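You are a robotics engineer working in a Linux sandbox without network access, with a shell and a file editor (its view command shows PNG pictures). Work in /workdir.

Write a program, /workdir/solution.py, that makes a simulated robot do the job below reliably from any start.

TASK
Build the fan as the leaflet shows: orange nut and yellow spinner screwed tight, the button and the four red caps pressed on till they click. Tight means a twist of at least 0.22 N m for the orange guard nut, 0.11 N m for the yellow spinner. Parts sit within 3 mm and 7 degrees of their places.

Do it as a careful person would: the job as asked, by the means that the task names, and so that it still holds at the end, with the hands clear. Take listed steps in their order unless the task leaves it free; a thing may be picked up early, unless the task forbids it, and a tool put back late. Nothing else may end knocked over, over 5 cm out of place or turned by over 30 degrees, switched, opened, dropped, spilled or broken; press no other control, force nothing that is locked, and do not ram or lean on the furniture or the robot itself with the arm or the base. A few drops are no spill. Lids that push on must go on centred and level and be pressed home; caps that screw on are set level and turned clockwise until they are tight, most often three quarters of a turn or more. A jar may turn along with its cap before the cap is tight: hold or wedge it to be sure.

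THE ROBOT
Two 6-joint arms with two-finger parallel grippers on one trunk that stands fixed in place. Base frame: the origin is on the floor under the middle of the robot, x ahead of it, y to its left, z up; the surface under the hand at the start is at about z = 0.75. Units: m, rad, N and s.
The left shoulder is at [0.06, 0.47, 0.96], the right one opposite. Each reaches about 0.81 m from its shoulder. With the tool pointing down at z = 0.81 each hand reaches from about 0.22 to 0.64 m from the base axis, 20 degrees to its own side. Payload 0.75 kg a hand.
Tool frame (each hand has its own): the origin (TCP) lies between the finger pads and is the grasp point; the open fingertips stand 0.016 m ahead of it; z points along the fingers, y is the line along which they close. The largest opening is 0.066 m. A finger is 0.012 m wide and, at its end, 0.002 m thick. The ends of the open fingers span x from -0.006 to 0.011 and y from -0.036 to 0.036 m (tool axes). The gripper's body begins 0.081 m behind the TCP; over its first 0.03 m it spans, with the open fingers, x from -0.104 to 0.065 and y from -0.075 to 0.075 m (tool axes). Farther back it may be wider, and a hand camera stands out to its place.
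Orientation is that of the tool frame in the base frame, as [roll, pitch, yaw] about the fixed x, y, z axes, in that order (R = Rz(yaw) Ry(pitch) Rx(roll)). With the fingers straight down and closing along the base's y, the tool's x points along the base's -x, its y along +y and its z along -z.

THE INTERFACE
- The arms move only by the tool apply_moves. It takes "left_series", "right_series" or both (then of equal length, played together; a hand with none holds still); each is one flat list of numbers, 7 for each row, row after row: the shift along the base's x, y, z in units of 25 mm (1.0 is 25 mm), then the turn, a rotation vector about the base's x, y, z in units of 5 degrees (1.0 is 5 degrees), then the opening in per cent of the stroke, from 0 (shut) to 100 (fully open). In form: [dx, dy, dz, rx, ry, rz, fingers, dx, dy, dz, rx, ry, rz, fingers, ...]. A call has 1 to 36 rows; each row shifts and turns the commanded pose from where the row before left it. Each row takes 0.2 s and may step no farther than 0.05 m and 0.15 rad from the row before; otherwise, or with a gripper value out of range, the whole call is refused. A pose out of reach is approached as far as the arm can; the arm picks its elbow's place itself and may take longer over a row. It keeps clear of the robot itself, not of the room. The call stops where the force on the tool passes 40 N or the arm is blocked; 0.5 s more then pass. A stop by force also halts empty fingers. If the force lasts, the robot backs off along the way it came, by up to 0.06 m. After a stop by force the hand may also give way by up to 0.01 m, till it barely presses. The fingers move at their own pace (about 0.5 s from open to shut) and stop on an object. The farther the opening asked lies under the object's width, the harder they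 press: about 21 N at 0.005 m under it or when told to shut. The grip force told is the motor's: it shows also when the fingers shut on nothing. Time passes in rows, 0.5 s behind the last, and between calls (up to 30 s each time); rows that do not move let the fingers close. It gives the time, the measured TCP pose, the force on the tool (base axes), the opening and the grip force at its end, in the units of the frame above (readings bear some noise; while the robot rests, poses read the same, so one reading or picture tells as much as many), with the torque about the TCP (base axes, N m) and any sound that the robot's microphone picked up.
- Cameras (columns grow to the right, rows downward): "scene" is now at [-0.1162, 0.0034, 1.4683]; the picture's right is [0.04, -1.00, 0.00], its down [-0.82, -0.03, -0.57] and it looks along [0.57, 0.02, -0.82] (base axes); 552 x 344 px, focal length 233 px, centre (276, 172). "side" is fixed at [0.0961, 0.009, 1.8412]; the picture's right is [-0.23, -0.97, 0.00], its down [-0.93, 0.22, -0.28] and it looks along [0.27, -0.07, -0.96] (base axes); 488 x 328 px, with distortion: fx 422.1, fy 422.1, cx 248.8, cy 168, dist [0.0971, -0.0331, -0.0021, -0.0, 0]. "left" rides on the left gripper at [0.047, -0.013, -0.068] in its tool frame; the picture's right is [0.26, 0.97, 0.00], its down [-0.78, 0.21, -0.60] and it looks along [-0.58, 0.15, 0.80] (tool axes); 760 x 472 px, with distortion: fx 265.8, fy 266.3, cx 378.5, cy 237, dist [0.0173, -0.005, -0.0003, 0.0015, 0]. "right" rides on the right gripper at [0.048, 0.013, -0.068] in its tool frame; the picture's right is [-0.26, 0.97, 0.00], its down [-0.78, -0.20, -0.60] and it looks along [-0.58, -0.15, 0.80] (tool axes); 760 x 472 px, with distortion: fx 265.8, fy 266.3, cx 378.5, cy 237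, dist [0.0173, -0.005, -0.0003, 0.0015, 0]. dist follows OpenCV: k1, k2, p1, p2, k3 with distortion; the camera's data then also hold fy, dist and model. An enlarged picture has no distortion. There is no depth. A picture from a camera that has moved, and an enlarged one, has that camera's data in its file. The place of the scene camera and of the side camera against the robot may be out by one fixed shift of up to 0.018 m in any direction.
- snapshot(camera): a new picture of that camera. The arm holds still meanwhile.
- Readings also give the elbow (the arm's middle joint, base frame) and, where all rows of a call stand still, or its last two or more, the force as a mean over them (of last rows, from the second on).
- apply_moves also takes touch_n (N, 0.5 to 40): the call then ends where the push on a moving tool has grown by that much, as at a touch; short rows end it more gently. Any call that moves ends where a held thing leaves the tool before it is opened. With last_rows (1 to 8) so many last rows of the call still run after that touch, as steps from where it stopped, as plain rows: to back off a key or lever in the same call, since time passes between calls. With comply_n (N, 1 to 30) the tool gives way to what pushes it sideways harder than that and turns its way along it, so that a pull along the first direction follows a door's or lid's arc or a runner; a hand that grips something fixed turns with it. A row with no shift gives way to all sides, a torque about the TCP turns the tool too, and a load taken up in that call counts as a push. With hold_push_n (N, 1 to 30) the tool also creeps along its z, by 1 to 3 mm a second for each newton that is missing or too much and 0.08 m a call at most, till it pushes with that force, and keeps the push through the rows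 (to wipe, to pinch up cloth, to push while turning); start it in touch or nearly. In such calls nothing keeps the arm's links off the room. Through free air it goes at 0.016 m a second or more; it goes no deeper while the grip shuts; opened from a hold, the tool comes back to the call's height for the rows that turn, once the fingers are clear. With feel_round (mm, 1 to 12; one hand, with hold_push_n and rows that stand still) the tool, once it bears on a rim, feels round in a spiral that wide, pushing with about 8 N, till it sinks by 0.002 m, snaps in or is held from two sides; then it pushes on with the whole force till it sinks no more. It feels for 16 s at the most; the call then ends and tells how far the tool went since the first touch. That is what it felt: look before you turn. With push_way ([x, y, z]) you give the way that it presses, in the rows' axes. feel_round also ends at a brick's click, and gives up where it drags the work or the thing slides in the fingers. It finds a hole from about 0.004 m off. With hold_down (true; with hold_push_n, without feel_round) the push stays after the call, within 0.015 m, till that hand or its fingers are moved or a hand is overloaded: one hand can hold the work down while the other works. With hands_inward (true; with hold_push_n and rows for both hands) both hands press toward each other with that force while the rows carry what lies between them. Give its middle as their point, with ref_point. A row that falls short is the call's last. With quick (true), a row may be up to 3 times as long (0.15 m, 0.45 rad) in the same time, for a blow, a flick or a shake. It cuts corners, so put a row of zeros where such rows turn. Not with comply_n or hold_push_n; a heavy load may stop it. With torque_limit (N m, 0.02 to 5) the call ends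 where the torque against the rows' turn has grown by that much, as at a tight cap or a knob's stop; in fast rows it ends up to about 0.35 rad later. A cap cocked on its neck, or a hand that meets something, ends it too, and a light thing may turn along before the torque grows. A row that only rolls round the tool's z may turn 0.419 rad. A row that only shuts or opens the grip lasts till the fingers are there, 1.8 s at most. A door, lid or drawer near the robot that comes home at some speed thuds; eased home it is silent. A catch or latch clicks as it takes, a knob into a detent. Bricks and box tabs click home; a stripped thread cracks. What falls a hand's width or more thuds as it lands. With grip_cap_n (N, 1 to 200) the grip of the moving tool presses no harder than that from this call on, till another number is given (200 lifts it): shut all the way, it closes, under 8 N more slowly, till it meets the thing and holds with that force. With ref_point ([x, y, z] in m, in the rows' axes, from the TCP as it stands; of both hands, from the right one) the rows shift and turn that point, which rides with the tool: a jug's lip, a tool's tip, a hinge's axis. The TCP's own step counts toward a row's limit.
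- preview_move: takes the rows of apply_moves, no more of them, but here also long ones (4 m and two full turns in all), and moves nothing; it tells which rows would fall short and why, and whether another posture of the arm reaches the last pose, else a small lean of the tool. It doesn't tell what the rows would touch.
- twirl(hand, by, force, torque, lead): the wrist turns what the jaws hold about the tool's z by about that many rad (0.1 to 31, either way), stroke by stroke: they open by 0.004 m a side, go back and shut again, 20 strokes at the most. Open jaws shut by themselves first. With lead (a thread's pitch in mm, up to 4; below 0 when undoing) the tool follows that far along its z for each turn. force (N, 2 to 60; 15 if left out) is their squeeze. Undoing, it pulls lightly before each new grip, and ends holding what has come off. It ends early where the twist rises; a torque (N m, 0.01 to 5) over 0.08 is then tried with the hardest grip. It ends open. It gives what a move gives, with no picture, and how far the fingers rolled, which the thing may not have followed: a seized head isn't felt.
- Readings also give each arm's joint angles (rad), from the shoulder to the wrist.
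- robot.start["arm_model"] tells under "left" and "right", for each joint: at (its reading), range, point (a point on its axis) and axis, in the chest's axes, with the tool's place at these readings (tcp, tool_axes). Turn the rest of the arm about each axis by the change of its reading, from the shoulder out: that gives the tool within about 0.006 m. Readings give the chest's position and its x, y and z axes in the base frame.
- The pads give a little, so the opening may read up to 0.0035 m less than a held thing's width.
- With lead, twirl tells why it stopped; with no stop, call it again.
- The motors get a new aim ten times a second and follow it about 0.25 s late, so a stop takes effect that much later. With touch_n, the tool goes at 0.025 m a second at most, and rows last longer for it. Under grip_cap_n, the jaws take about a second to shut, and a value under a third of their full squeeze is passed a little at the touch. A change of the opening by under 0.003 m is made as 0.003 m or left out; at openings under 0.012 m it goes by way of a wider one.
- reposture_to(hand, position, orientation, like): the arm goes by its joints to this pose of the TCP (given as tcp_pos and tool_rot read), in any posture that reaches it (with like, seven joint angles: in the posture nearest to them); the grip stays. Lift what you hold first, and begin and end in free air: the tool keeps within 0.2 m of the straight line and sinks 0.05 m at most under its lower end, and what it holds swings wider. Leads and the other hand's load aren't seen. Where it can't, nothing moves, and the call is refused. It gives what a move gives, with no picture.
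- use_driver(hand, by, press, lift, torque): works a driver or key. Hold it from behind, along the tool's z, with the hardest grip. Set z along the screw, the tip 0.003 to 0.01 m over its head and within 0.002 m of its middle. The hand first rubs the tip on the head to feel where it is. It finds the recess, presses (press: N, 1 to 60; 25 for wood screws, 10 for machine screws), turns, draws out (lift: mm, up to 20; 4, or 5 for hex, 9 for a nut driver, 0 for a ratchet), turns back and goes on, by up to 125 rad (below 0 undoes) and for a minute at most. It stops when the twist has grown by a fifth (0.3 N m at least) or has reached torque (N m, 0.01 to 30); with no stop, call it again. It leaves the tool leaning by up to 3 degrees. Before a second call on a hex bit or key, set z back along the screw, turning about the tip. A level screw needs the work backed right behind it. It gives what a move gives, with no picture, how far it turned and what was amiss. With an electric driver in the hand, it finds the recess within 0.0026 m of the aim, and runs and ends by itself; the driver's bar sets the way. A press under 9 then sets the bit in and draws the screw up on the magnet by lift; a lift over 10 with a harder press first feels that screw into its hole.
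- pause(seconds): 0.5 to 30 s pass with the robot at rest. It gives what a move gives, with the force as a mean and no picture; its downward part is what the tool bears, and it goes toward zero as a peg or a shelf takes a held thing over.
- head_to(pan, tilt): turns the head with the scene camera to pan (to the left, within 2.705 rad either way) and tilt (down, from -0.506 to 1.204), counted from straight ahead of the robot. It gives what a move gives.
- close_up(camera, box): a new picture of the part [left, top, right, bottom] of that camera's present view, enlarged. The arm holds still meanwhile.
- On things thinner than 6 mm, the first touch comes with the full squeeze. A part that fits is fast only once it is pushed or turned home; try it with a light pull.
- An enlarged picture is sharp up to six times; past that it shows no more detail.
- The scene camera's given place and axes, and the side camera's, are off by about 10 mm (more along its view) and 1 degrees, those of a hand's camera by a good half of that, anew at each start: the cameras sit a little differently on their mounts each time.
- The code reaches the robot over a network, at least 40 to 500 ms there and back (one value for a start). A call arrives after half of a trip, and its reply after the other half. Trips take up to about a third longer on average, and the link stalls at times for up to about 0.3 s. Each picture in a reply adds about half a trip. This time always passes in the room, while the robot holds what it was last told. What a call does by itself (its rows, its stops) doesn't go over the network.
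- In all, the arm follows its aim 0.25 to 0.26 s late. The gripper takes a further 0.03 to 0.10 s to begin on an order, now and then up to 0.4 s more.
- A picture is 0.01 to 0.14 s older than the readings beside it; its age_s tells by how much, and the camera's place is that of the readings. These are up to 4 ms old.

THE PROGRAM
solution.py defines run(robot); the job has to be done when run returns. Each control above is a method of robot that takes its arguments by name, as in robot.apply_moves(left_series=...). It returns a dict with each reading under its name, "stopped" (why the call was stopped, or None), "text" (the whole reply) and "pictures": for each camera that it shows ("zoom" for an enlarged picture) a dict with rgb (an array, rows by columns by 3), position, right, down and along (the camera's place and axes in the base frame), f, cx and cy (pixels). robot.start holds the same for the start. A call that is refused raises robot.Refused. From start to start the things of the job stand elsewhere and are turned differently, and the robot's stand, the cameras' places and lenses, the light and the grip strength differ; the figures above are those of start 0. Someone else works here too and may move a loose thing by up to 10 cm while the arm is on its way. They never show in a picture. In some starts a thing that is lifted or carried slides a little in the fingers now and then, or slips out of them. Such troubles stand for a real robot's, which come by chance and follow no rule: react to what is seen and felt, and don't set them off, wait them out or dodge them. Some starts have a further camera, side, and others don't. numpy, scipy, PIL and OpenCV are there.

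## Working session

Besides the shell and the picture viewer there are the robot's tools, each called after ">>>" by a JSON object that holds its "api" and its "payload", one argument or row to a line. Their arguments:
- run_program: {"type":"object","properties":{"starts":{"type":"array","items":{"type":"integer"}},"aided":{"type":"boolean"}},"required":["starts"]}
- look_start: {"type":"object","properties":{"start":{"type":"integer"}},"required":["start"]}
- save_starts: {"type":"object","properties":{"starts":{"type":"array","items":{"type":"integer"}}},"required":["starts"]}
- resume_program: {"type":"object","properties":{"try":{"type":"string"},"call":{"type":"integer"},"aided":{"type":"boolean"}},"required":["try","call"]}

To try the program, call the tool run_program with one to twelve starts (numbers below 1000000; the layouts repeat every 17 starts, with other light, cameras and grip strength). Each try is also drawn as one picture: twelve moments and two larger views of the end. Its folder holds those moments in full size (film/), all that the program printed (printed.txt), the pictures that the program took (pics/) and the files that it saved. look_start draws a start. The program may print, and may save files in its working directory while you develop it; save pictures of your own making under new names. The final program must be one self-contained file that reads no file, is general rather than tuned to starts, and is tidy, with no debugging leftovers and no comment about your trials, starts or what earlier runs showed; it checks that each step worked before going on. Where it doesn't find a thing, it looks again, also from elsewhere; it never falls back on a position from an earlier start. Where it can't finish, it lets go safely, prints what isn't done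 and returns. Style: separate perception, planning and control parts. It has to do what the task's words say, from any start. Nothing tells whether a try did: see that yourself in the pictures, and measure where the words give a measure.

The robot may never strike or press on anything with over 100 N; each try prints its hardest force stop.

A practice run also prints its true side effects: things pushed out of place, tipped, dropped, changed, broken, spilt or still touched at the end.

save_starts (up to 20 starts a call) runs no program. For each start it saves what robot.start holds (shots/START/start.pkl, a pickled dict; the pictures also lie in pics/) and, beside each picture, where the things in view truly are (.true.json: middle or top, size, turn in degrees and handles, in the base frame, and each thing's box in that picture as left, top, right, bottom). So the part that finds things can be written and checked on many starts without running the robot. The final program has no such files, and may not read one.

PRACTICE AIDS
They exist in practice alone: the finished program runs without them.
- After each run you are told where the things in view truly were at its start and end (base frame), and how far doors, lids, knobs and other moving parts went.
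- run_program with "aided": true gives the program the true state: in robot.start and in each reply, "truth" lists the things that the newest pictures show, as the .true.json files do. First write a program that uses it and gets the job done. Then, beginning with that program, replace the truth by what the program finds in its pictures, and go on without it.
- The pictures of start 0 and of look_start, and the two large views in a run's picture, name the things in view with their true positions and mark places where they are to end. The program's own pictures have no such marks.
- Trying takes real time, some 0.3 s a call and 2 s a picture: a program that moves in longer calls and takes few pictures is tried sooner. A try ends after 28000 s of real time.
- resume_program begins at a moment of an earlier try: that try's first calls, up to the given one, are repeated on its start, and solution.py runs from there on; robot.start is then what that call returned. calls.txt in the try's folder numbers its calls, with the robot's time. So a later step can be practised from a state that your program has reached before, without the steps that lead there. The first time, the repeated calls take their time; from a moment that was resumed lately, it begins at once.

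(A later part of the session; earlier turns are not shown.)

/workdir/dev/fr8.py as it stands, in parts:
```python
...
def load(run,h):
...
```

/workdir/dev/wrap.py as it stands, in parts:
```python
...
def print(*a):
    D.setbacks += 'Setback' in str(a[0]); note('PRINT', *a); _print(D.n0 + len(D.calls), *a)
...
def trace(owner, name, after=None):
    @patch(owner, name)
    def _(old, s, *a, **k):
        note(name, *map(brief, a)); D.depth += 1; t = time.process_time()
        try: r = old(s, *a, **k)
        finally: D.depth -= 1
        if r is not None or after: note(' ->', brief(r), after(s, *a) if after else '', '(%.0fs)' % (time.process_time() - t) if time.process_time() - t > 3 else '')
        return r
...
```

```bash
cd /workdir; cat dev/calls.py; sed -n 1,200p dev/wrap.py | head -150
```

```text
"""calls.py RUN a b : readings of the moving arm"""
exec(open('/workdir/dev/rep.py').read())
np.set_printoptions(precision=1,suppress=True,linewidth=200)
r=Run(sys.argv[1]); a,b=int(sys.argv[2]),int(sys.argv[3]); j=load_job(Rb,[d for d in r.L['states'] if d['call']<=a or d is r.L['states'][0]][-1])
for c in range(a,b+1):
    n,k,rep=r.L['calls'][c-r.n0-1]
    side=next((s for s in ('left','right') if s+'_series' in k),None)
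    if not side: print(c,n); continue
    j.link.readings=rep; arm=j.arms[side]; t=arm.tool; rows=np.array(k[side+'_series']).reshape(-1,7)
    print(c,side[0],len(rows),'d',rows[:,:3].sum(0)*25,'p',t[:3,3]*1e3,'z',t[:2,2]/DEG,'q6 %.2f o %.1f g %.0f'%(arm.angles[5],arm.opening*1e3,arm.reading('finger_force')),'F',np.array(arm.reading('ft_force')),'tw %.2f'%arm.twist,{a:b for a,b in k.items() if 'series' not in a and a!='push_way'} or '',rep.get('heard') or '',(rep['stopped'] or '')[28:60])


# ---------------------------------------------------------------- development wrapper
import pickle, sys, time, base64, zlib, traceback, re
np.set_printoptions(precision=1, suppress=True, linewidth=200)
KINDS = {k.name: k for k in (FOOT, REAR, FRONT, PROPELLER, NUT, SPINNER, BUTTON, CAP)}
TRUE_NAMES = {'foot': 'fan foot with motor', 'rear guard': 'rear guard', 'front guard': 'front guard', 'propeller': 'blue propeller',
              'nut': 'orange guard nut', 'spinner': 'yellow spinner', 'button': 'black push button', 'cap': 'red guard cap'}
RESUME = @RESUME@
STOP = @STOP@
class D:
    calls = []; shots = []; states = []; lines = []; pics = 0; job = None; truth = []; n0 = 0; depth = 0; t0 = time.time(); setbacks = 0
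_print = print
def note(*a):
    D.lines.append('%4d %s' % (D.n0 + len(D.calls), '  ' * D.depth + ' '.join(str(x) for x in a)))
def print(*a):
    D.setbacks += 'Setback' in str(a[0]); note('PRINT', *a); _print(D.n0 + len(D.calls), *a)
def dump_world(w):
    if w is None: return None
    return dict(board=w.board, foot=w.foot.place, loose=[(p.kind.name, p.place) for p in w.loose], fitted=[(STEPS.index(s), p.place) for s, p in w.fitted.items()])
def load_world(d):
    return World(d['board'], Part(FOOT, squared(d['foot'])), [Part(KINDS[n], squared(p)) for n, p in d['loose']], {STEPS[i]: Part(STEPS[i].kind, squared(p)) for i, p in d['fitted']})
def dump_lens(l): return l and dict(told=l.told, errors=l.errors.copy(), gains=l.gains)
def dump_job(j):
    return dict(call=D.n0 + len(D.calls), world=dump_world(j.world), scene=dump_lens(j.scene), station=j.station, surveyed=j.surveyed,
                pending=j.pending and STEPS.index(j.pending), fast=j.fastened, strokes=j.strokes, start=D.start,
                load=j.load and dict(side=j.load.arm.side, kind=j.load.kind.name, held=j.load.held, hold=j.load.plan.hold),
                arms={s: dict(lens=dump_lens(a.lens), aim=a.aim, aim_known=a.aim_known, lead=a.lead, sag=a.sag, fingers=a.fingers) for s, a in j.arms.items()},
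                readings={k: v for k, v in j.link.readings.items() if k not in ('pictures', 'truth', 'text')})
def load_job(robot, d):
    j = Job.__new__(Job); j.link = Link(robot); j.link.readings = d['readings']; j.arms = {}
    for s, v in d['arms'].items():
        a = j.arms[s] = Arm.__new__(Arm); a.link, a.side, a.chain = j.link, s, Chain(d['start'], s)
        a.lens = Lens(v['lens']['told'], a.chain); a.lens.errors[:], a.lens.gains = v['lens']['errors'], v['lens']['gains']
        for k in ('aim', 'aim_known', 'lead', 'sag', 'fingers'): setattr(a, k, v[k])
    j.chains = {s: a.chain for s, a in j.arms.items()}
    j.scene = Lens(d['scene']['told']); j.scene.errors, j.scene.gains = d['scene']['errors'], d['scene']['gains']
    j.world = d['world'] and load_world(d['world']); j.station, j.surveyed = d['station'], d['surveyed']; j.pending = None if d.get('pending') is None else STEPS[d['pending']]; j.fastened = int(d.get('fast') or 0); j.strokes = d.get('strokes', 0)
    if d['load']:
        l = d['load']; p = Part(KINDS[l['kind']], j.arms[l['side']].tool @ l['held']); j.load = Load(j.arms[l['side']], p, l['held'], Transfer(0, l['side'], p, l.get('hold')))
    return j
def patch(owner, name):
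    def deco(f):
        old = owner[name] if isinstance(owner, dict) else getattr(owner, name)
        new = lambda *a, **k: f(old, *a, **k)
        if isinstance(owner, dict): owner[name] = new
        else: setattr(owner, name, new)
    return deco
G = globals()
@patch(Link, 'call')
def _(old, s, name, **k):
    try: r = old(s, name, **k)
    except Setback as e:
        note('REFUSED', name, e); raise
    D.calls.append((name, k, {a: b for a, b in r.items() if a not in ('pictures',)}))
    D.pics += len(r.get('pictures') or {})
    if r.get('truth') is not None and name in ('snapshot',): D.truth = r['truth']
    if r.get('stopped') or r.get('heard'): note('REPLY', re.sub('stopped in row|the commanded pose.*', '', str(r.get('stopped'))), r.get('heard'))
    return r
def versus(kind, place):
    best = None
    for t in D.truth:
        if t['name'] == TRUE_NAMES.get(kind.name):
            c = middle_of(kind, place) if kind is not FOOT else apply(place, [.0293, 0, .078])
            e = (c - t['centre']) * 1e3
            if best is None or length(e) < length(best[0]): best = e, t
    return '' if best is None else 'err %s tilt %s' % (best[0], best[1].get('tilt')) + (' yaw %s' % best[1].get('yaw') if kind in (REAR, FRONT) else '')
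def show(kind, p): return '%s %s tilt %.1f yaw %.1f %s' % (kind.name, p[:3, 3] * 1e3, tilt_of(p) / DEG, heading(p[:3, 0]) / DEG, versus(kind, p))
D.quiet = False
@patch(G, 'measure')
def _(old, shot, kind, guess, *a, **k):
    f = old(shot, kind, guess, *a, **k)
    if not D.quiet: note('. %.2f/%d' % (f.share, f.count), show(kind, f.place), 'moved', difference(f.place, guess) * [1e3, 1e3, 1e3, 57.3, 57.3, 57.3])
    return f
@patch(G, 'settle_small')
def _(old, shot, kind, *a):
    q, D.quiet = D.quiet, True; f = old(shot, kind, *a); D.quiet = q
    note('.s %.2f/%d' % (f.share, f.count), show(kind, f.place)); return f
@patch(G, 'hole_contrast')
def _(old, *a):
    r = old(*a); note('.hole %.2f' % r); return r
@patch(G, 'sight_fingers')
def _(old, *a):
    r = old(*a); note('.fingers', r and '%.2f/%d' % (r.fit.share, r.fit.count)); return r
@patch(Crew, 'shoot')
def _(old, s, camera, lens, subjects=(), opening=None):
    first = D.pics; shot = old(s, camera, lens, subjects, opening)
    note('shot', len(D.shots), camera, len(shot.views))
    D.shots.append(dict(camera=camera, first=first, count=len(shot.views), opening=opening, state=dump_job(s), stack=[f.name for f in traceback.extract_stack() if f.name not in ('_', '<lambda>')][-5:]))
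    return shot
def brief(x):
    if isinstance(x, Transfer):
        return 'no plan' if not x.part else '%s %s tilt %.0f cost %.1f %s' % (x.side, show(x.part.kind, x.part.place), angle_between(x.hold[:3, 2], -UP) / DEG * np.sign(-x.hold[2, 0] + 1e-9), x.cost,
            'step %d' % STEPS.index(x.step) if x.step else 'to %s' % (x.spot[:3, 3] * 1e3))
    if isinstance(x, Step): return x.kind.name
    if isinstance(x, Arm): return x.side
    if isinstance(x, Part): return x.kind.name
    if isinstance(x, (float, np.floating)): return '%.4f' % x
    if isinstance(x, np.ndarray): return str(x[:3, 3] * 1e3) if x.shape == (4, 4) else str(x * 1e3) if x.size < 7 else ''
    if isinstance(x, (tuple,)): return ' '.join(map(brief, x))
    return '' if isinstance(x, (Shot, list, World, dict)) else str(x)
def trace(owner, name, after=None):
    @patch(owner, name)
    def _(old, s, *a, **k):
        note(name, *map(brief, a)); D.depth += 1; t = time.process_time()
        try: r = old(s, *a, **k)
        finally: D.depth -= 1
        if r is not None or after: note(' ->', brief(r), after(s, *a) if after else '', '(%.0fs)' % (time.process_time() - t) if time.process_time() - t > 3 else '')
        return r
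for n in 'grasp take set_down drag bring_home insert height_on_seat centre_over screw_on push_on let_go sight_seat recover put_back next_transfer try_viewpoint'.split(): trace(Job, n)
trace(Job, 'watch_load', lambda s, *a: 'held %s %s o %.1f' % (s.load.held[:3, 3] * 1e3, s.load.held[:3, 2] / DEG, s.load.arm.opening * 1e3))
trace(Job, 'survey', lambda s: '\n      '.join([''] + [show(p.kind, p.place) for p in s.world.parts] + ['board %s %.1f' % (s.world.board[:3, 3] * 1e3, heading(s.world.board[:3, 0]) / DEG)]))
trace(Job, 'calibrate_arm', lambda s, a, *_: '%s %s scene %s' % (a.lens.errors[:3] * 1e3, a.lens.errors[3:] / DEG, s.scene.errors[:6] * [1e3, 1e3, 1e3, 57, 57, 57]))
for n in ('tighten',): trace(Job, n, lambda s, a, *_: 'twist %.2f q6 %.2f' % (a.twist, a.angles[5]))
@patch(Arm, 'push')
def _(old, s, *a, **k):
    before = s.tool; old(s, *a, **k); t = s.link.readings['text']; note('push', *a, k, 'moved', difference(s.tool, before) * [1e3, 1e3, 1e3, 57, 57, 57], 'F', np.array(s.reading('ft_force')), re.findall('first touch: (.*)', t))
trace(G, 'plan_station')
@patch(Arm, 'creep')
def _(old, s, target, point=np.zeros(3), *a, **k):
    r = old(s, target, point, *a, **k); note('creep left %.1f miss %s turn %s F %s' % (r * 1e3, s.miss(target, point) * 1e3, difference(target, s.tool)[3:] / DEG, np.array(s.reading('ft_force')))); return r
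@patch(Arm, 'shut')
def _(old, s, *a):
    before = s.tool; old(s, *a); note('shut %.1f moved %s' % (s.opening * 1e3, (s.tool - before)[:3, 3] * 1e3))
class Halt(BaseException): pass
@patch(Job, 'act')
def _(old, s):
    D.states.append(dump_job(s)); note('=== act', len(D.states) - 1, 'cpu %.0f wall %.0f' % (time.process_time(), time.time() - D.t0)); save()
    if STOP and eval(STOP): raise Halt
    return old(s)
@patch(Job, '__init__')
def _(old, s, robot):
    if RESUME:
        d = pickle.loads(zlib.decompress(base64.b64decode(RESUME))); D.start, D.n0 = d['start'], d['call']; s.__dict__ = load_job(robot, d).__dict__; s.begin = lambda: None
    else:
        D.start = {k: robot.start[k] for k in ('arm_model', 'chest position', 'chest axes')}; old(s, robot)
    D.job = s
def save():
    open('trace.txt', 'w').write('\n'.join(D.lines) + '\n')
    pickle.dump(dict(n0=D.n0, calls=D.calls, shots=D.shots, states=D.states), open('log.pkl', 'wb'))
_run = run
def run(robot):
    try: _run(robot)
    except Halt: _print('halted')
    except Exception: note(traceback.format_exc()); _print(traceback.format_exc()[-700:])
    finally:
        note('end cpu %.0f wall %.0f' % (time.process_time(), time.time() - D.t0)); save(); _print('calls', len(D.calls), 'cpu %.0f wall %.0f' % (time.process_time(), time.time() - D.t0))
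```

```bash
cd /workdir; cat dev/rep.py dev/sub.py; cat dev/tr.py
```

```text
"""Replays shots of a run offline."""
exec(open('/workdir/dev/off.py').read())
_w=open('/workdir/dev/wrap.py').read()
exec(_w[_w.index('KINDS ='):_w.index('RESUME =')]); exec(_w[_w.index('def load_world'):_w.index('def dump_lens')]); exec(_w[_w.index('def load_job'):_w.index('def patch')])
class Rb: start={}
class Run:
    def __init__(s,name):
        s.dir=sorted(glob.glob(f'/workdir/runs/{name}*'))[0]; s.L=pickle.load(open(s.dir+'/log.pkl','rb'))
        s.files=[f for f in sorted(glob.glob(s.dir+'/pics/*.png'),key=lambda f:(int(os.path.basename(f).split('_')[0]),f)) if not os.path.basename(f).startswith('000_')]
        s.n0=s.L.get('n0',0)
        if s.n0: s.files=s.files[len(s.files)-sum(len(r['pictures']) if 'pictures' in r else 0 for n,k,r in s.L['calls']):] if 0 else [f for f in s.files if os.path.basename(f).split('_')[0]!=os.path.basename(s.files[0]).split('_')[0]]
    def index(s,call): return min(range(len(s.L['shots'])),key=lambda i:abs(s.L['shots'][i]['state']['call']-call))
    def pic(s,k):
        f=s.files[k]; d=json.load(open(f[:-4]+'.json')); d['rgb']=cv2.imread(f)[:,:,::-1]; return d
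    def shot(s,call):
        d=s.L['shots'][s.index(call)]; j=load_job(Rb,d['state']); lens=j.scene if d['camera']=='scene' else j.arms[d['camera']].lens
        return j,lens.shot([View(s.pic(d['first']+k),lens.gains) for k in range(d['count'])],d['opening'])
    def after(s,call):
        c=s.L['shots'][s.index(call)]['state']['call']
        return load_job(Rb,min([d for d in s.L['states']+[x['state'] for x in s.L['shots']] if d['call']>=c and d is not s.L['shots'][s.index(call)]['state']],key=lambda d:d['call']))
    def truth(s,call):
        for n,k,r in s.L['calls'][:call-s.n0][::-1]:
            if n=='snapshot' and r.get('truth'): return r['truth']
def overlay(shot,parts,v=-1,scale=1,others=()):
    view=shot.views[v]; items=[]
    for p in parts:
        pl=inverse(shot.camera)@p.place; o=outline_of(view,p.kind.mesh,pl,shot.bodies([q for q in [*parts,*others] if q is not p]))
        if len(o.edges)<3: continue
        pts,px,n=o.locate(p.kind.mesh,pl); span=int(np.clip(.6*MM*view.f/np.median(pts[:,2]),2,70)); off,clear=find_edges(o,px,n,span)
        good=(clear>.3)&(np.abs(off)<3*np.hypot(.35,.07*MM*view.f/pts[:,2])); items+=[(px[good],(0,255,0)),(px[~good],(255,0,255))]
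    return draw(view,items,scale)
def sub(f,*pairs):
    f='/workdir/'+(f if '.' in f else 'src/'+f+'.py'); s=open(f).read()
    for a,b in pairs:
        if isinstance(a,tuple):
            i=s.index(a[0]); j=s.index(a[1],i) if a[1] else len(s); s=s[:i]+b+s[j:]
        else:
            assert a in s,(f,a); s=s.replace(a,b)
    open(f,'w').write(s)
"""tr.py RUN a b [level]: level 0 = acts only, 1 = skills, 2 = all"""
import sys,re,glob
run=sorted(glob.glob(f'/workdir/runs/{sys.argv[1]}*'))[0]; a,b=int(sys.argv[2]),int(sys.argv[3]); lv=int(sys.argv[4]) if len(sys.argv)>4 else 1
n=0
for l in open(run+'/trace.txt'):
    m=re.match(r' *(\d+) (.*)',l)
    if m: n=int(m[1]); t=m[2].strip()
    else:
        t=l.strip()
        if lv<2 and 'tilt' in t or t.startswith('board'): continue
    if not a<=n<=b: continue
    t=re.sub(r' +',' ',t).replace('[ ','[').replace(' ]',']').replace('. ',' ').replace('.]',']').replace('-0 ','0 ')
    if lv<2 and re.match(r'(shot|-> True|watch_load|sight_seat|grasp|take|next_transfer|let_go|try_viewpoint|REPLY.*sank and bears.*None|\.hole)',t): continue
    if lv<1 and not re.match(r'(===|PRINT|-> (left|right|no plan)|REFUSED|end|Trace|\w*Error)',t): continue
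    if lv<2:
        t=re.sub(r' moved \[[^\]]*\]$','',t); t=re.sub(r' F \[[^\]]* ([^ \]]+)\]',r' Fz \1',t); t=t.replace('(right hand): ','').replace('(left hand): ','')
    print(n,t[:190])
```

```bash
cd /workdir; cat > dev/lifts.py <<'E'
"""First step of each lift: rise and force"""
exec(open('/workdir/dev/rep.py').read())
import re
np.set_printoptions(precision=1,suppress=True,linewidth=200)
rows=[]
for d in sorted(glob.glob('/workdir/runs/059*')+glob.glob('/workdir/runs/060*')):
    L=pickle.load(open(d+'/log.pkl','rb')); calls=L['calls']
    lines=open(d+'/trace.txt').read().split('\n')
    intake=None
    for i,l in enumerate(lines):
        m=re.match(r' *(\d+) +(.*)',l)
        if not m: continue
        c,t=int(m[1]),m[2]
        what=None
        if t.startswith('take '): intake=t.split('[')[0]
        if t.startswith('shut') and intake: what=intake; intake=None
        if t.startswith('=== act'): intake=None
        if t.startswith('insert'): ins=t.split('[')[0]
        if t.startswith('-> False') and 'ins' in dir() and ins and not intake: what='FAILED '+ins
        if t.startswith('=== act') or t.startswith('-> True'): ins=None
        if what and c+1<len(calls):
            n,k,r=calls[c]
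            side=next((s for s in ('left','right') if s+'_series' in k),None)
            if not side: continue
            prev=next(x[2] for x in calls[:c][::-1] if side+'_tcp_pos' in x[2])
            ask=np.array(k[side+'_series']).reshape(-1,7)[:,2].sum()*25
            r2=calls[c+1][2]
            rows.append((what,d[-11:],c,ask,(r[side+'_tcp_pos'][2]-prev[side+'_tcp_pos'][2])*1e3,r[side+'_ft_force'][2],r2.get(side+'_ft_force',[0,0,0])[2]))
import collections
g=collections.defaultdict(list)
for r in rows: g[' '.join(r[0].split()[2:]) if r[0].startswith('take') else r[0]].append(r)
for k,v in g.items():
    a=np.array([x[3:] for x in v])
    print(k,len(v),'ask',np.percentile(a[:,0],[0,50,100]),'rise',np.percentile(a[:,1],[0,10,50,100]),'F1',np.percentile(a[:,2],[0,10,50]),'F2',np.percentile(a[:,3],[0,10,50]))
for r in rows:
    if r[0].startswith('FAILED') or r[4]<4 or r[5]<-9: print(r[0],r[1],r[2],np.array(r[3:]))
E
python dev/lifts.py
```

```text
button 25 ask [22.8 29.8 36.1] rise [11.  13.  14.5 15.7] F1 [-6.2 -5.8 -5.3] F2 [-7.2 -6.1 -5.3]
spinner 45 ask [22.6 27.6 35.4] rise [10.1 12.7 14.6 17.5] F1 [-6.3 -6.2 -5.4] F2 [-6.3 -6.1 -5.2]
cap 121 ask [17.4 25.9 36.9] rise [11.4 13.5 14.7 19.5] F1 [-7.  -6.1 -5.3] F2 [-7.4 -6.1 -5.3]
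rear guard 25 ask [25.9 28.9 34.2] rise [10.2 12.1 13.3 14.9] F1 [-7.2 -6.3 -6.1] F2 [-7.2 -6.4 -5.9]
nut 40 ask [21.3 32.7 37.2] rise [ 2.2 11.9 14.6 20.9] F1 [-6.5 -6.2 -5.4] F2 [-6.2 -6.  -5.3]
propeller 25 ask [21.1 26.1 34. ] rise [11.7 12.4 13.8 15.8] F1 [-6.9 -6.5 -5.9] F2 [-6.6 -6.3 -5.8]
front guard 29 ask [24.5 30.3 35.3] rise [ 8.8 10.5 12.4 15.4] F1 [-6.9 -6.6 -6.1] F2 [-6.6 -6.4 -5.7]
FAILED insert cap  7 ask [20.8 22.3 22.8] rise [12.  12.8 15.1 15.8] F1 [-5.7 -5.7 -4.7] F2 [-5.4 -5.4 -5.2]
FAILED insert front guard  2 ask [25.  25.6 26.2] rise [ 7.   7.4  8.7 10.5] F1 [-6.6 -6.5 -6.3] F2 [-6.5 -6.4 -6. ]
FAILED insert nut  1 ask [27. 27. 27.] rise [0.2 0.2 0.2 0.2] F1 [-11.9 -11.9 -11.9] F2 [-18.4 -18.4 -18.4]
FAILED insert cap  /059_start0 727 [21.3 14.  -4.3 -3.9]
FAILED insert cap  /059_start0 746 [22.6 15.1 -4.2 -5. ]
FAILED insert cap  /059_start0 763 [22.5 15.4 -4.7 -5.2]
FAILED insert cap  /059_start0 788 [22.3 15.8 -5.7 -5.4]
FAILED insert cap  /059_start0 809 [22.8 15.7 -4.5 -5.3]
FAILED insert front guard  /059_start2 725 [25.   7.  -6.6 -5.6]
FAILED insert cap  060_start12 838 [20.8 13.3 -5.6 -5.4]
FAILED insert cap  060_start12 857 [20.9 12.  -5.7 -3.6]
FAILED insert front guard  060_start14 525 [26.2 10.5 -6.1 -6.5]
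take right nut  060_start18 102 [27.4  2.2 -5.5 -5.7]
FAILED insert nut  060_start18 274 [ 27.    0.2 -11.9 -18.4]
```

```bash
cd /workdir; grep -h "feel_round" runs/059*/trace.txt runs/060*/trace.txt | sed 's/.*push \([0-9.]*\).*moved \[\(.*\)\] F .*\[\(.*\)\].*/\1 \2 | \3/' | awk '{print}' | python -c "
import sys,re,numpy as np
rows=[]
for l in sys.stdin:
    try:
        a,b=l.split('|'); a=[float(x) for x in a.split()]; b=[float(x) for x in re.findall(r'-?[\d.]+',b)]
        rows.append((a[0],np.hypot(a[1],a[2]),a[3],np.hypot(b[0],b[1])*1e3 if len(b)>1 else np.nan))
    except Exception as e: print('?',l[:100])
r=np.array(rows)
for f in np.unique(r[:,0]):
    s=r[r[:,0]==f]; print(f,len(s),'lateral',np.round(np.percentile(s[:,1],[50,90,97,100]),1),'since touch',np.round(np.nanpercentile(s[:,3],[50,90,97,100]),1))
"; python dev/tr.py 060_start15 700 760 1 | cut -c1-200 | head -60
```

```text
4.0 77 lateral [ 3.   6.1 10.1 11.4] since touch [ 2.6  5.9  9.8 12.7]
10.0 99 lateral [ 1.6  4.4  6.6 12.8] since touch [ 0.7  2.8  4.8 12.8]
14.0 24 lateral [1.1 2.4 2.7 2.8] since touch [0.6 1.4 1.5 1.6]
700 insert cap [0 0 0]
705 creep left 0.4 miss [-0.1 0.9 -0.4] turn [-0.3 0.2 0.2] Fz 2.4
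707  0.99/221 cap [326.9 -128.2 916.6] tilt 0.7 yaw 34.8 err [3.8 1.7 0.6] tilt 0
707 -> held [3.1 0 23] [0.2 0.1 -57.3] o 14.8
707 ->
707  0.62/85 group [368 -37.3 852.4] tilt 0.3 yaw -159.6
711 creep left -0.2 miss [0.1 0.7 0.2] turn [-0.1 0.3 0.4] Fz 2.9
712 REPLY 2 it sank and bears again, or is held from two sides; snap
712 push 10 0.4 {'feel_round': 4.0} moved [-0.1 1.7 -10.8 0.4 -0.3 0.2] Fz 0.5 ['[-0.0001, 0.0004, -0.0008]']
716 === act 20 cpu 117 wall 1191
716 height_on_seat cap
718  0.56/172 group [366.9 -37.9 852.5] tilt 1.3 yaw -159.6
718  0.97/285 cap [326.4 -127.2 898.9] tilt 1.7 yaw -115.4 err [3.1 1.7 1.9] tilt 1
718 -> -0.0017
718 === act 21 cpu 117 wall 1193
718 -> right cap [337.3 -344.6 757.1] tilt 0.1 yaw -0.0 err [1.3 4.4 7.1] tilt 0 tilt -8 cost 0.6 step 7
721 .s 0.96/226 cap [340.8 -346.5 750.3] tilt 0.2 yaw -0.0 err [4.8 2.5 0.3] tilt 0
735 creep left 0.8 miss [-0.6 0.7 -0.7] turn [0 0.4 0.1] Fz 30.5
736 REPLY 1 the force on the tool passed its limit at 41 N (the readings are from after the stop); None
736 PRINT Setback: the right arm stopped: stopped in row 1 the force on the tool passed its limit at 41 N (the readings are from after the stop); the commanded pose is now the measured one.
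736 recover
740 === act 22 cpu 117 wall 1205
740 survey
745  1.00/70 cap [382.2 -195.1 757.3] tilt 0.3 yaw 0.0 err [5.3 1.9 0.3] tilt 0
745  0.95/40 cap [340.1 -347.5 750.4] tilt 0.2 yaw 0.0 err [5.1 0.5 0.4] tilt 0
745  1.00/67 cap [509.4 258.9 757.6] tilt 0.4 yaw -122.4 err [1.3 2.9 0.6] tilt 0
745  0.59/465 group [366.9 -35.8 852.9] tilt 0.5 yaw -159.2
745 -> None
745 -> right cap [340.8 -346.5 750.3] tilt 0.2 yaw -0.0 err [5.8 1.5 0.3] tilt 0 tilt 8 cost 0.6 step 7
748 .s 0.91/225 cap [341.1 -347 750.6] tilt 0.2 yaw 0.0 err [6.1 1 0.6] tilt 0
754 creep left 0.3 miss [0.2 -0.5 -0.3] turn [0.2 0.2 -0] Fz 3.6
755 shut 14.6
759  0.96/251 cap [339 -346.6 795.2] tilt 1.5 yaw 0.0 err [6.2 1.2 0.2] tilt 0
759 -> held [4.7 0.2 23.3] [-6.4 0.1 -56.9] o 14.6
759 bring_home cap
```

```bash
cd /workdir; python dev/calls.py 060_start15 722 737 | cut -c1-200; cat src/i_holds.py
```

```text
722 r 3 d [ -1.9  -3.  -27.3] p [ 350.2 -343.2  808.1] z [-7.7 -1.9] q6 0.11 o 29.8 g 0 F [1.3 1.4 3.1] tw -0.07   
723 r 2 d [ -3.1  -1.2 -23.2] p [ 347.1 -345.1  784.6] z [-7.4 -1.8] q6 0.11 o 29.8 g 0 F [0.6 1.5 2.4] tw -0.01   
724 r 1 d [-0.5  0.  -4. ] p [ 347.2 -345.1  780.8] z [-7.3 -1.8] q6 0.11 o 29.8 g 0 F [0.2 0.2 3. ] tw 0.07   
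725 r 1 d [-0.8 -0.  -3.9] p [ 346.6 -345.5  776.9] z [-7.4 -1.8] q6 0.11 o 29.8 g 0 F [1.7 0.7 3.1] tw 0.06   
726 r 1 d [-0.5  0.2 -2.4] p [ 346.6 -345.8  774.4] z [-7.3 -1.8] q6 0.11 o 29.8 g 0 F [1.4 1.3 2.4] tw 0.06   
727 r 1 d [-0.6  0.3 -1.1] p [ 345.9 -346.1  773.9] z [-7.3 -1.8] q6 0.11 o 29.8 g 0 F [0.8 0.3 3.9] tw 0.13   
728 r 1 d [-0.2  0.5 -1.2] p [ 346.  -346.1  773.9] z [-7.4 -1.8] q6 0.11 o 29.8 g 0 F [ 0.3 -1.2  7.7] tw 0.14   
729 r 1 d [-0.2  0.5 -1.2] p [ 346.  -346.1  773.7] z [-7.3 -1.8] q6 0.12 o 29.6 g 0 F [ 1.9 -0.5 12.8] tw 0.08   
730 r 1 d [-0.3  0.5 -1.2] p [ 346.  -346.2  773.8] z [-7.2 -1.9] q6 0.12 o 29.6 g 0 F [ 0.6 -0.9 18.7] tw 0.13   
731 r 1 d [-0.3  0.5 -1.2] p [ 346.  -346.1  773.8] z [-7.2 -1.9] q6 0.12 o 29.6 g 0 F [-6.  -4.3 20.5] tw -0.02   
732 r 1 d [-0.3  0.5 -1.2] p [ 346.  -346.1  773.8] z [-7.2 -1.9] q6 0.12 o 29.5 g 0 F [-2.8 -2.9 22. ] tw 0.01   
733 r 1 d [-0.3  0.5 -1.2] p [ 346.1 -346.   773.7] z [-7.2 -1.9] q6 0.12 o 29.5 g 0 F [-5.  -5.4 26. ] tw 0.03   
734 r 1 d [-0.3  0.5 -1.2] p [ 346.2 -346.   773.8] z [-7.2 -1.9] q6 0.12 o 29.5 g 0 F [-5.9 -5.7 27.9] tw -0.08   
735 r 1 d [-0.4  0.5 -1.2] p [ 346.3 -345.9  773.6] z [-7.2 -1.9] q6 0.12 o 29.3 g 0 F [-8.7 -6.7 30.5] tw -0.01   
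736 r 2 d [0. 0. 0.] p [ 345.5 -342.7  773.9] z [-6.9 -2.1] q6 0.11 o 14.8 g 33 F [ 2.5 -0.4  3. ] tw -0.07   ): the force on the tool passed 
737 reposture_to

# ======================================================================================
# Planning: how to hold a part and where to take it
# ======================================================================================

FULL_OPENING = 66 * MM
LOOK_BACK = 55 * MM         # how far short of a part the hand stops to look at it
HOVER = 12 * MM             # how high a part is held over its seat for the last look
STEEPEST = 38 * DEG         # how far the hand can lean just above the board
RELAY_COST = 3.0
LYING_COST = 12.0
YAWS = np.arange(24) * 15 * DEG


@dataclass
class Grip:
    """Where the pads take a part."""
    height: float
    width: float
    gap: float = 14 * MM    # how much wider the fingers open to pass it
    radius: float = 0.0     # how far from its axis

    @property
    def wide(self):
        return min(FULL_OPENING, self.width + self.gap)

    @property
    def loose(self):
        """The opening that just frees the part."""
        return self.width + 8 * MM


GRIPS = {FOOT: Grip(107 * MM, 27 * MM), REAR: Grip(36 * MM, 5 * MM, 23 * MM, 85.5 * MM),
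         FRONT: Grip(51 * MM, 40 * MM), PROPELLER: Grip(24.5 * MM, 32.2 * MM), NUT: Grip(10 * MM, 47.7 * MM),
         SPINNER: Grip(12 * MM, 27 * MM), BUTTON: Grip(11 * MM, 22 * MM), CAP: Grip(12 * MM, 16 * MM)}


def hold_pose(kind, side, tilt, hand=1):
    """The tool's pose in a part's frame. A leaning hand holds nearer to its tips, which keeps them off the floor."""
    grip, rotation = GRIPS[kind], facing(side, tilt)
    pad = PAD + 3 * MM * np.sin(2 * tilt) ** 2 * UP
    height = grip.height if abs(tilt) < 2 else kind.height - grip.height
    return pose(height * UP + hand * grip.radius * level(side + np.pi / 2) - rotation @ pad, rotation)


def likenesses(kind):
    """The turns about its axis that make no difference to a part's fit."""
    return turns_about_z(np.arange(4) * np.pi / 2 if kind in (REAR, FRONT) else YAWS)


@functools.cache
def holds_of(kind):
    """The tilts of the distinct ways to hold a part, and their poses by way and by likeness."""
    tilts = [0, 8, 15, 22, 28, 33, 38, 42] + [52, 58, 90, 142, 148] * (kind in SMALL)
    ways = list(itertools.product(YAWS[:6] if kind in (REAR, FRONT) else [0.0],
                                  np.unique(np.outer(tilts, [DEG, -DEG])), (1, -1) if kind is REAR else (1,)))
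    return np.array([way[1] for way in ways]), np.array([likenesses(kind) @ hold_pose(kind, *way) for way in ways])


def tilt_cost(tilts):
    steepness = (np.minimum(np.abs(tilts), 50 * DEG) / (30 * DEG)) ** 2
    return 0.5 * (steepness + steepness ** 2) * np.where(tilts < 0, 1.3, 1)


def add_crowding(costs, obstacles, tools, opening, chain=None):
    """Adds the crowding to the costs of tool poses, leaving out those that cannot be the least in their row."""
    sums = np.full(costs.shape, np.inf)
    for row in np.ndindex(costs.shape[:-1]):
        for k in np.argsort(costs[row]):
            if costs[row][k] >= sums[row].min():
                break
            sums[row][k] = costs[row][k] + obstacles.crowding(tools[row][k], opening, chain)
    return sums


def pick_costs(chain, kind, tools, obstacles=None):
    """What it costs to take or leave a part at each of an array of tool poses."""
    costs = chain.strain(tools) + 0.2 * chain.strain(backed(tools, LOOK_BACK)) + 5 * tools[..., 2, 1] ** 2
    costs[tools[..., 2, 2] > -np.cos(48 * DEG)] = np.inf
    return add_crowding(costs, obstacles, tools, GRIPS[kind].wide, chain) if obstacles else costs


def seat_costs(chain, step, tools, obstacles=None):
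    """What it costs to bring a part home with each of an array of tool poses."""
    costs = chain.strain(lifted(tools, step.over + HOVER)) + 0.2 * chain.strain(tools)
    costs[tools[..., 2, 2] > -np.cos(48 * DEG)] = np.inf
    return add_crowding(costs, obstacles, tools, GRIPS[step.kind].loose, chain) if obstacles else costs


@functools.cache
def seat_crowding(step):
    """The crowding of each of a part's holds at its seat, which is the same wherever the fan stands."""
    place = pose(WORK_PLACE)
    obstacles = Obstacles(World(place, None, []).before(step, place), walls=False)
    return np.array([[obstacles.crowding(tool, GRIPS[step.kind].loose) if tilt_of(tool) > 132 * DEG else np.inf
                      for tool in way] for way in place @ step.home @ holds_of(step.kind)[1]])


def seat_costs_by_way(chain, step, foot_place, obstacles=None):
    tilts, holds = holds_of(step.kind)
    costs = seat_costs(chain, step, foot_place @ step.home @ holds, obstacles)
    return (costs if obstacles else costs + seat_crowding(step)).min(1) + tilt_cost(tilts)


@dataclass
class Transfer:
    """A part to be taken by an arm with a hold; it goes to a spot on the board, or else to a step's seat."""
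    cost: float
    side: str = None
    part: Part = None
    hold: np.ndarray = None
    spot: np.ndarray = None
    step: Step = None


NO_TRANSFER = Transfer(np.inf)


def cheapest(plans):
    return min([NO_TRANSFER, *plans], key=lambda plan: plan.cost)


def plan_fitting(chains, world, parts, step):
    """The best way to take one of these parts straight to its seat."""
    holds, obstacles, plans = holds_of(step.kind)[1], Obstacles(world), []
    for side, chain in chains.items():
        seats = seat_costs_by_way(chain, step, world.foot.place, obstacles)
        ways = np.flatnonzero(np.isfinite(seats))
        for part in parts if len(ways) else []:
            costs = pick_costs(chain, part.kind, part.place @ holds[ways], obstacles) + seats[ways, None]
            best = np.unravel_index(np.argmin(costs), costs.shape)
            plans.append(Transfer(costs[best], side, part, holds[ways][best], step=step))
    return cheapest(plans)


def plan_seating(chain, world, step, held):
    """The turn about its axis with which a part in the hand is best brought home; None if there is none."""
    turns = likenesses(step.kind) if step.kind in (REAR, FRONT) else turns_about_z(np.arange(72) * 5 * DEG)
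    tools = world.seat(step) @ turns @ inverse(held)
    costs = seat_costs(chain, step, tools, Obstacles(world))
    return turns[np.argmin(costs)] if np.isfinite(costs.min()) else None


def plan_release(world, part, tool):
    """How wide the fingers can open around a part without coming near to anything else."""
    grip, obstacles = GRIPS[part.kind], Obstacles(world)
    openings = np.linspace(min(FULL_OPENING, grip.width + 26 * MM), grip.loose, 7)
    rooms = [min(obstacles.hand_room(tool, opening), obstacles.floor_room(tool, opening), 4 * MM) for opening in openings]
    return openings[np.argmax(np.array(rooms) > max(rooms) - 0.5 * MM)]


def plan_push(chains, world, step):
    """How the shut fingertips are best set on the top of a part at its home."""
    obstacles, plans = Obstacles(world.before(step, world.foot.place)), []
    tips = np.r_[PAD[:2], FINGER_SECTIONS[-1, 0]]
    for (side, chain), tilt in itertools.product(chains.items(), np.array([0, 10, 20, 30, 40]) * DEG):
        holds = np.array([pose(step.kind.height * UP - facing(yaw, tilt) @ tips, facing(yaw, tilt)) for yaw in YAWS])
        tools = world.seat(step) @ holds
        costs = add_crowding(chain.strain(lifted(tools, 15 * MM)) + tilt_cost(tilt), obstacles, tools, 0.0, chain)
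        plans.append(Transfer(costs.min(), side, world.fitted[step], holds[np.argmin(costs)], step=step))
    return cheapest(plans)


def plan_viewpoint(chains, world, part, axis=None):
    """An arm and a pose from which its camera sees a part from close by, along an axis if one is given."""
    obstacles, sight, point = Obstacles(world), unit(np.array([-47.0, 0, 68])), middle_of(part.kind, part.place)
    rotations = [facing(yaw, tilt * DEG) for yaw in YAWS for tilt in (-15, 0, 15, 30)]
    tools = np.array([pose(point - distance * turn @ sight, turn) for turn in rotations for distance in (0.08, 0.12, 0.16)])
    rays = tools[:, :3, :3] @ sight
    others = cKDTree(np.vstack([apply(other.place, other.kind.cloud) for other in world.parts if other is not part]))
    gaps = others.query(point - rays[:, None] * np.linspace(0.01, 0.16, 31)[:, None], distance_upper_bound=AMPLE)[0]
    costs = 20 * np.linalg.norm(tools[:, :3, 3] - point, axis=1) + 2 * shortfall(gaps, 12 * MM).sum(1)
    costs += 4 * (1 + rays[:, 2]) if axis is None else 12 * shortfall(np.abs(rays @ axis), 0.65)
    options = [(cost, side, tool) for side, chain in chains.items() for cost, tool in zip(costs + chain.strain(tools), tools)]
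    for cost, side, tool in sorted(options, key=lambda option: option[0]):
        if np.isfinite(cost) and obstacles.room(chains[side], tool, FULL_OPENING) > 15 * MM:
            return side, tool
    return None, None


def plan_lowering(chain, world, kind, spot, hold, held):
    """The tool's pose for setting down a part that lies in the hand otherwise than the planned hold has it."""
    planned, obstacles = spot @ hold, Obstacles(world)
    righting = rotvec(rot_between((planned @ held)[:3, 2], spot[:3, 2]))
    for share in (1.0, 0.5, 0.0):
        tool = nudged(planned, np.r_[0, 0, 0, share * righting])
        points = apply(tool @ held, kind.mesh.points)
        tool = shifted(tool, np.r_[(spot - tool @ held)[:2, 3], (world.floor(points) - points[:, 2]).max()])
        if np.isfinite(chain.strain(tool) + obstacles.crowding(tool, GRIPS[kind].wide, chain)):
            break
    return tool


def resting_pose(kind, tilt):
    """How a part that is held with a tilt is set down: upright or on its side, or at a lean that it drops back from."""
    lying = abs(tilt) > 70 * DEG
    rotation = rot_y(np.sign(tilt) * max(lying * np.pi / 2, abs(tilt) - STEEPEST))
    middle, lowest = rotation[0, 2] * kind.height / 2, (kind.mesh.points @ rotation[2]).min()
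    return pose([-middle * lying, 0, -lowest], rotation)


def free_spots(kind, board, taken):
    """Places on the board where a part can stand clear of these points, and what their nearness costs."""
    margin = [55 * MM, -61 * MM] if kind is FRONT else min(kind.radius, 40 * MM) + 15 * MM
    spots = apply(board, level_grid(np.zeros(3), BOARD_HALF - margin, 20 * MM).reshape(-1, 3))
    gaps = cKDTree(taken[:, :2]).query(spots[:, :2])[0] - kind.radius
    return spots[gaps > 15 * MM], 2 * shortfall(gaps[gaps > 15 * MM], 60 * MM) ** 2


class Prospect:
    """How a part could be taken on from one place or another once its turn has come, with the foot at a station."""

    def __init__(self, chains, world, part, station):
        steps = world.steps_for(part.kind)
        self.chains, self.kind = chains, part.kind
        due = steps[0] is world.steps_left[0] and station is world.foot.place
        self.world = (world if due else world.before(steps[0], station)).without(part)
        self.obstacles = Obstacles(self.world)
        self.seats = {side: np.min([seat_costs_by_way(chain, step, station, self.obstacles) for step in steps], 0)
                      for side, chain in chains.items()}

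    def cost(self, place, exact=True):
        """The cost of taking it to its seat if it stands, else of standing it up."""
        tilts, holds = holds_of(self.kind)
        best = np.inf
        for side, chain in self.chains.items():
            after = self.seats[side] if tilt_of(place) < 1 else np.where(np.abs(tilts) < 70 * DEG, LYING_COST, np.inf)
            ways = np.isfinite(after)
            picks = pick_costs(chain, self.kind, place @ holds[ways], self.obstacles if exact else None)
            best = (picks + after[ways, None]).min(initial=best)
        return best


def relay_options(chain, side, part, picks, spots, spot_costs):
    """Ways for an arm to set a part down, costed as if nothing else stood near the spot."""
    tilts, holds = holds_of(part.kind)
    ways = np.flatnonzero(np.isfinite(picks.min(1)))
    if not len(ways):
        return
    chosen = holds[ways, np.argmin(picks[ways], 1)]
    tools = turns_about_z(YAWS) @ np.array([resting_pose(part.kind, tilts[way]) @ holds[way, 0] for way in ways])[:, None]
    way_costs = picks.min(1) + tilt_cost(tilts) + LYING_COST * (np.abs(tilts) > 70 * DEG)
    for spot, spot_cost in zip(spots, spot_costs):
        costs = pick_costs(chain, part.kind, shifted(tools, spot)) + way_costs[ways, None]
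        for way, turn in zip(*np.unravel_index(np.argsort(costs, None)[:24:4], costs.shape)):
            place = shifted(tools[way, turn], spot) @ inverse(chosen[way])
            yield Transfer(costs[way, turn] + spot_cost, side, part, chosen[way], place)


def plan_relay(chains, world, part, station, keep_clear=()):
    """The best way to set a part down so that it can be fitted when the foot is at a station."""
    kind, prospect, rest = part.kind, Prospect(chains, world, part, station), world.without(part)
    now, meanwhile = Obstacles(world), Obstacles(rest)
    spots, costs = free_spots(kind, world.board, np.vstack([rest.cloud(), prospect.world.cloud(), *keep_clear]))
    costs += np.linalg.norm(spots - part.place[:3, 3], axis=1) + [prospect.cost(pose(spot), False) for spot in spots]
    options = [plan for side, chain in chains.items() for plan in relay_options(
        chain, side, part, pick_costs(chain, kind, part.place @ holds_of(kind)[1], now), spots, costs)]
    plans = []
    for plan in sorted(options, key=lambda plan: plan.cost):
        if len(plans) == 20 or plan.cost >= cheapest(plans).cost:
            break
        plan.cost += meanwhile.crowding(plan.spot @ plan.hold, GRIPS[kind].wide, chains[plan.side])
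        if np.isfinite(plan.cost):
            rest_place = settled(kind, plan.spot)
            plan.cost += prospect.cost(rest_place) - min(prospect.cost(rest_place, False), LYING_COST)
            plans += [plan] * bool(np.isfinite(plan.cost))
    return cheapest(plans)


def plan_unloading(chain, world, taken):
    """A spot for a part that was taken for a transfer which cannot be done."""
    kind, obstacles = taken.part.kind, Obstacles(world)
    picks = np.where(np.abs(holds_of(kind)[1] - taken.hold).max((2, 3)) < 1e-6, 0, np.inf)
    spots, costs = free_spots(kind, world.board, world.cloud())
    costs += 3 * np.linalg.norm(spots - taken.part.place[:3, 3], axis=1)
    options = sorted(relay_options(chain, taken.side, taken.part, picks, spots, costs), key=lambda plan: plan.cost)
    return next((plan for plan in options if np.isfinite(
        plan.cost + obstacles.crowding(plan.spot @ plan.hold, GRIPS[kind].wide, chain))), NO_TRANSFER)


def plan_fetching(chains, world, part, station, keep_clear=()):
    """A relay for a part, or else for one that stands in the way of the hand that would take it."""
    plan = plan_relay(chains, world, part, station, keep_clear)
    if plan.part:
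        return plan
    plan = plan_relay(chains, World(world.board, world.foot, [part], world.fitted), part, station, keep_clear)
    if not plan.part:
        return plan
    tool = part.place @ plan.hold
    hand = apply(tool, HAND_CLOUD)
    for other in sorted(world.without(part).loose, key=lambda other: length((other.place - part.place)[:3, 3])):
        if Obstacles(World(world.board, other, []), walls=False).hand_room(tool, GRIPS[part.kind].wide) < 5 * MM:
            low = hand[hand[:, 2] < BOARD_TOP + other.kind.height]
            plan = plan_relay(chains, world, other, station, [low, *keep_clear])
            if plan.part:
                return plan
    return NO_TRANSFER
```

```bash
cd /workdir; python dev/tr.py 060_start18 515 560 1 | cut -c1-170 | grep -v "^[0-9]*  0\.\|^[0-9]*  1\." | head -40; echo; python dev/tr.py 060_start18 95 108 1 | cut -c1-170 | head -20; python dev/calls.py 060_start18 101 104 | cut -c1-170
```

```text
517 creep left -1.2 miss [0.4 -1.1 1.2] turn [-0.3 0.1 -0.2] Fz 1.7
518 shut 46.7
525 REPLY 4 the held thing left the tool; None
525 PRINT Setback: the left arm stopped: stopped in row 4 the held thing left the tool; the commanded pose is now the measured one.
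525 recover
529 === act 16 cpu 220 wall 1242
529 survey
534 -> None
534 -> left nut [379.6 81.4 853.6] tilt 1.4 yaw -10.7 err [-2.4 0.2 -4.4] tilt 0 tilt 8 cost 0.4 to [447.3 74 854.8]
534 drag left nut [379.6 81.4 853.6] tilt 1.4 yaw -10.7 err [-2.4 0.2 -4.4] tilt 0 tilt 8 cost 0.4 to [447.3 74 854.8]
543 creep left 0.6 miss [-0.1 0 -0.6] turn [-0.2 -0.2 -0] Fz 3.2
544 shut 46.9

101 creep left 0.2 miss [1.2 -2.1 -0.7] turn [-0.6 -0.2 -0.4] Fz 0.2
102 shut 46.4
106  0.74/323 nut [583.7 21.3 806] tilt 2.8 yaw -0.6 err [-2 -0.6 -2] tilt 1
106  0.76/330 nut [583.8 21.3 805.9] tilt 2.8 yaw -1.2 err [-1.9 -0.5 -2] tilt 1
106  0.78/338 nut [583.8 21.4 805.9] tilt 2.8 yaw -1.0 err [-1.9 -0.5 -2] tilt 1
106  0.74/324 nut [583.7 21.2 806] tilt 2.8 yaw -0.6 err [-2 -0.6 -1.9] tilt 1
106 -> held [11 0.1 23.2] [-37.6 -0.5 -43.2] o 46.4
106 set_down [455 -95 757] [-4 -4 23.1]
101 r 1 d [ 0.6 -1.  -0.2] p [577.5  15.4 780.7] z [24.4 25.3] q6 -0.08 o 62.1 g 0 F [2.6 5.1 0.2] tw -0.02   
102 r 2 d [0. 0. 0.] p [578.   14.8 780.6] z [24.5 25.2] q6 -0.08 o 46.4 g 31 F [4.2 3.3 2.1] tw -0.06   
103 r 2 d [ 1.1  0.8 27.4] p [574.9  12.8 783. ] z [23.5 24.5] q6 -0.09 o 46.4 g 31 F [ 1.6  1.5 -5.5] tw -0.03   
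104 r 3 d [ 2.7  1.5 46.7] p [579.7  16.5 829.8] z [24.8 25.5] q6 -0.08 o 46.4 g 30 F [ 1.9  1.2 -5.7] tw 0.07   
```

```bash
cd /workdir; for s in 13 19 20 21; do echo "--- $s"; grep PRINT runs/060_start$s/trace.txt | cut -c1-150; done; python dev/tr.py 060_start20 205 262 1 | cut -c1-150 | head -48
```

```text
--- 13
 666 PRINT Setback: the right hand finds no free way.
 882 PRINT The fan is built.
--- 19
 855 PRINT Setback: the fingers shut to 31 mm on the spinner.
1093 PRINT The fan is built.
--- 20
 244 PRINT Setback: the rear guard is not on its seat.
 904 PRINT The fan is built.
--- 21
 178 PRINT Setback: the fingers shut to 32 mm on the foot.
 341 PRINT Setback: the nut does not show in the hand.
 922 PRINT The fan is built.
209 creep left 0.1 miss [-0.5 0.1 -0.2] turn [-0.1 -0.4 0.4] Fz 1.5
210 shut 3.7
213  0.86/168 rear guard [551.2 360.1 794] tilt 5.6 yaw -3.5 err [-1.2 1.7 0.3] tilt 5 yaw -94.0
213 -> held [5 80 54.6] [-7.6 5.7 -56.5] o 3.4
213 bring_home rear guard
215  0.77/153 rear guard [403.7 -47.4 943.6] tilt 1.0 yaw -110.4 err [0.7 0.1 -1] tilt 1 yaw 160.0
215  0.78/154 rear guard [403.7 -47.4 943.6] tilt 1.0 yaw -110.4 err [0.6 0.1 -1] tilt 1 yaw 160.0
215 -> held [5.1 79.8 55.1] [-7.6 6 -56.5] o 3.4
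215 ->
215  0.58/85 foot [406.1 -47.2 756] tilt 1.4 yaw 159.3 err [-0.2 -0.3 -0.7] tilt 1
216 insert rear guard [0 0 0]
220 creep left 0.1 miss [0.8 -0.3 -0.1] turn [-0.4 -0.3 0] Fz 1.1
221  0.82/154 rear guard [403.1 -47.4 880.3] tilt 1.3 yaw -110.6 err [0.8 1.1 -1.3] tilt 1 yaw 160.0
221  0.82/154 rear guard [403.1 -47.4 880.3] tilt 1.3 yaw -110.7 err [0.7 1.1 -1.3] tilt 1 yaw 160.0
221 -> held [5.2 79.4 55] [-7.7 6.3 -56.4] o 3.4
221 ->
221  0.60/82 foot [406 -47.9 755.8] tilt 0.9 yaw 159.0 err [0.3 -0.3 -0.7] tilt 1
224 creep left 0.6 miss [0.2 -0.5 -0.6] turn [-0.5 -0.2 0.2] Fz 2.4
234 creep left 0.9 miss [0.3 -0.1 -0.9] turn [-0.2 0 0] Fz 7.6
240 === act 6 cpu 96 wall 664
240 height_on_seat rear guard
241  0.36/70 foot [406.2 -48.2 756.9] tilt 1.0 yaw 158.9 err [1.2 -1.7 0.8] tilt 1
241  0.86/254 rear guard [406.3 -49.2 852] tilt 2.5 yaw 159.9 err [0.4 0.3 -1.6] tilt 2 yaw 160.0
244  0.67/88 foot [404.7 -48.2 757.3] tilt 0.7 yaw 159.7 err [-0.7 -1.3 1] tilt 1
244  0.89/278 rear guard [404.7 -47.8 852.7] tilt 2.4 yaw 159.8 err [-1.2 1.9 -0.9] tilt 2 yaw 160.0
244 PRINT Setback: the rear guard is not on its seat.
244 recover
244 === act 7 cpu 97 wall 669
244 survey
249  0.95/674 propeller [417.5 219.2 757] tilt 0.0 yaw -1.7 err [-1.5 1.2 -0] tilt 0
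249  0.60/435 front guard [571.4 -277.1 757.7] tilt 0.2 yaw 3.6 err [-0.5 0.9 0.7] tilt 0 yaw 94.0
249  0.97/63 cap [354.3 -190.7 757.3] tilt 0.8 yaw -0.0 err [-0.7 0.2 0.3] tilt 0
249  1.00/43 cap [397.7 -312.8 757.3] tilt 0.5 yaw -0.0 err [-1.3 0.1 0.3] tilt 0
249  1.00/45 cap [327.8 -349.2 750.4] tilt 0.1 yaw -0.0 err [-1.2 0.8 0.4] tilt 0
249  1.00/42 cap [440.8 -318.6 757.3] tilt 0.2 yaw 0.1 err [-1.3 0.4 0.3] tilt 0
249  0.97/59 spinner [416.4 -230.4 757.6] tilt 0.3 yaw -14.0 err [-0.6 0.7 0.1] tilt 0
249  0.56/84 nut [594 -106.6 757] tilt 0.5 yaw -29.9 err [0 1.4 0.1] tilt 0
249  0.86/883 rear guard [404.3 -48.7 853.7] tilt 2.3 yaw 159.9 err [-1.7 0.9 0.1] tilt 2 yaw 160.0
249  0.73/254 foot [404.1 -48.6 757.4] tilt 1.2 yaw 159.3 err [-1.9 -0.8 0.8] tilt 1
249 .s 0.56/83 nut [593.7 -106.6 757.3] tilt 0.2 yaw 0.0 err [-0.3 1.4 0.4] tilt 0
249 -> None
249 -> right rear guard [404.7 -47.8 852.7] tilt 2.4 yaw 159.8 err [-1.2 1.9 -0.9] tilt 2 yaw 160.0 tilt 0 cost 1.1 step 1
251  0.95/301 rear guard [404.2 -48.1 853.1] tilt 2.4 yaw 159.8 err [-1.8 1.5 -0.5] tilt 2 yaw 160.0
256 creep left 0.8 miss [0 -0.1 -0.8] turn [0 -0.2 0.1] Fz 3.4
257 shut 3.7
260  0.87/231 rear guard [408.9 -52.8 916.2] tilt 5.2 yaw 156.4 err [-1.5 1.7 -0.5] tilt 5 yaw 157.0
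260 -> held [-1.9 80.8 54.7] [-0.2 5.4 -57] o 3.4
260 bring_home rear guard
```

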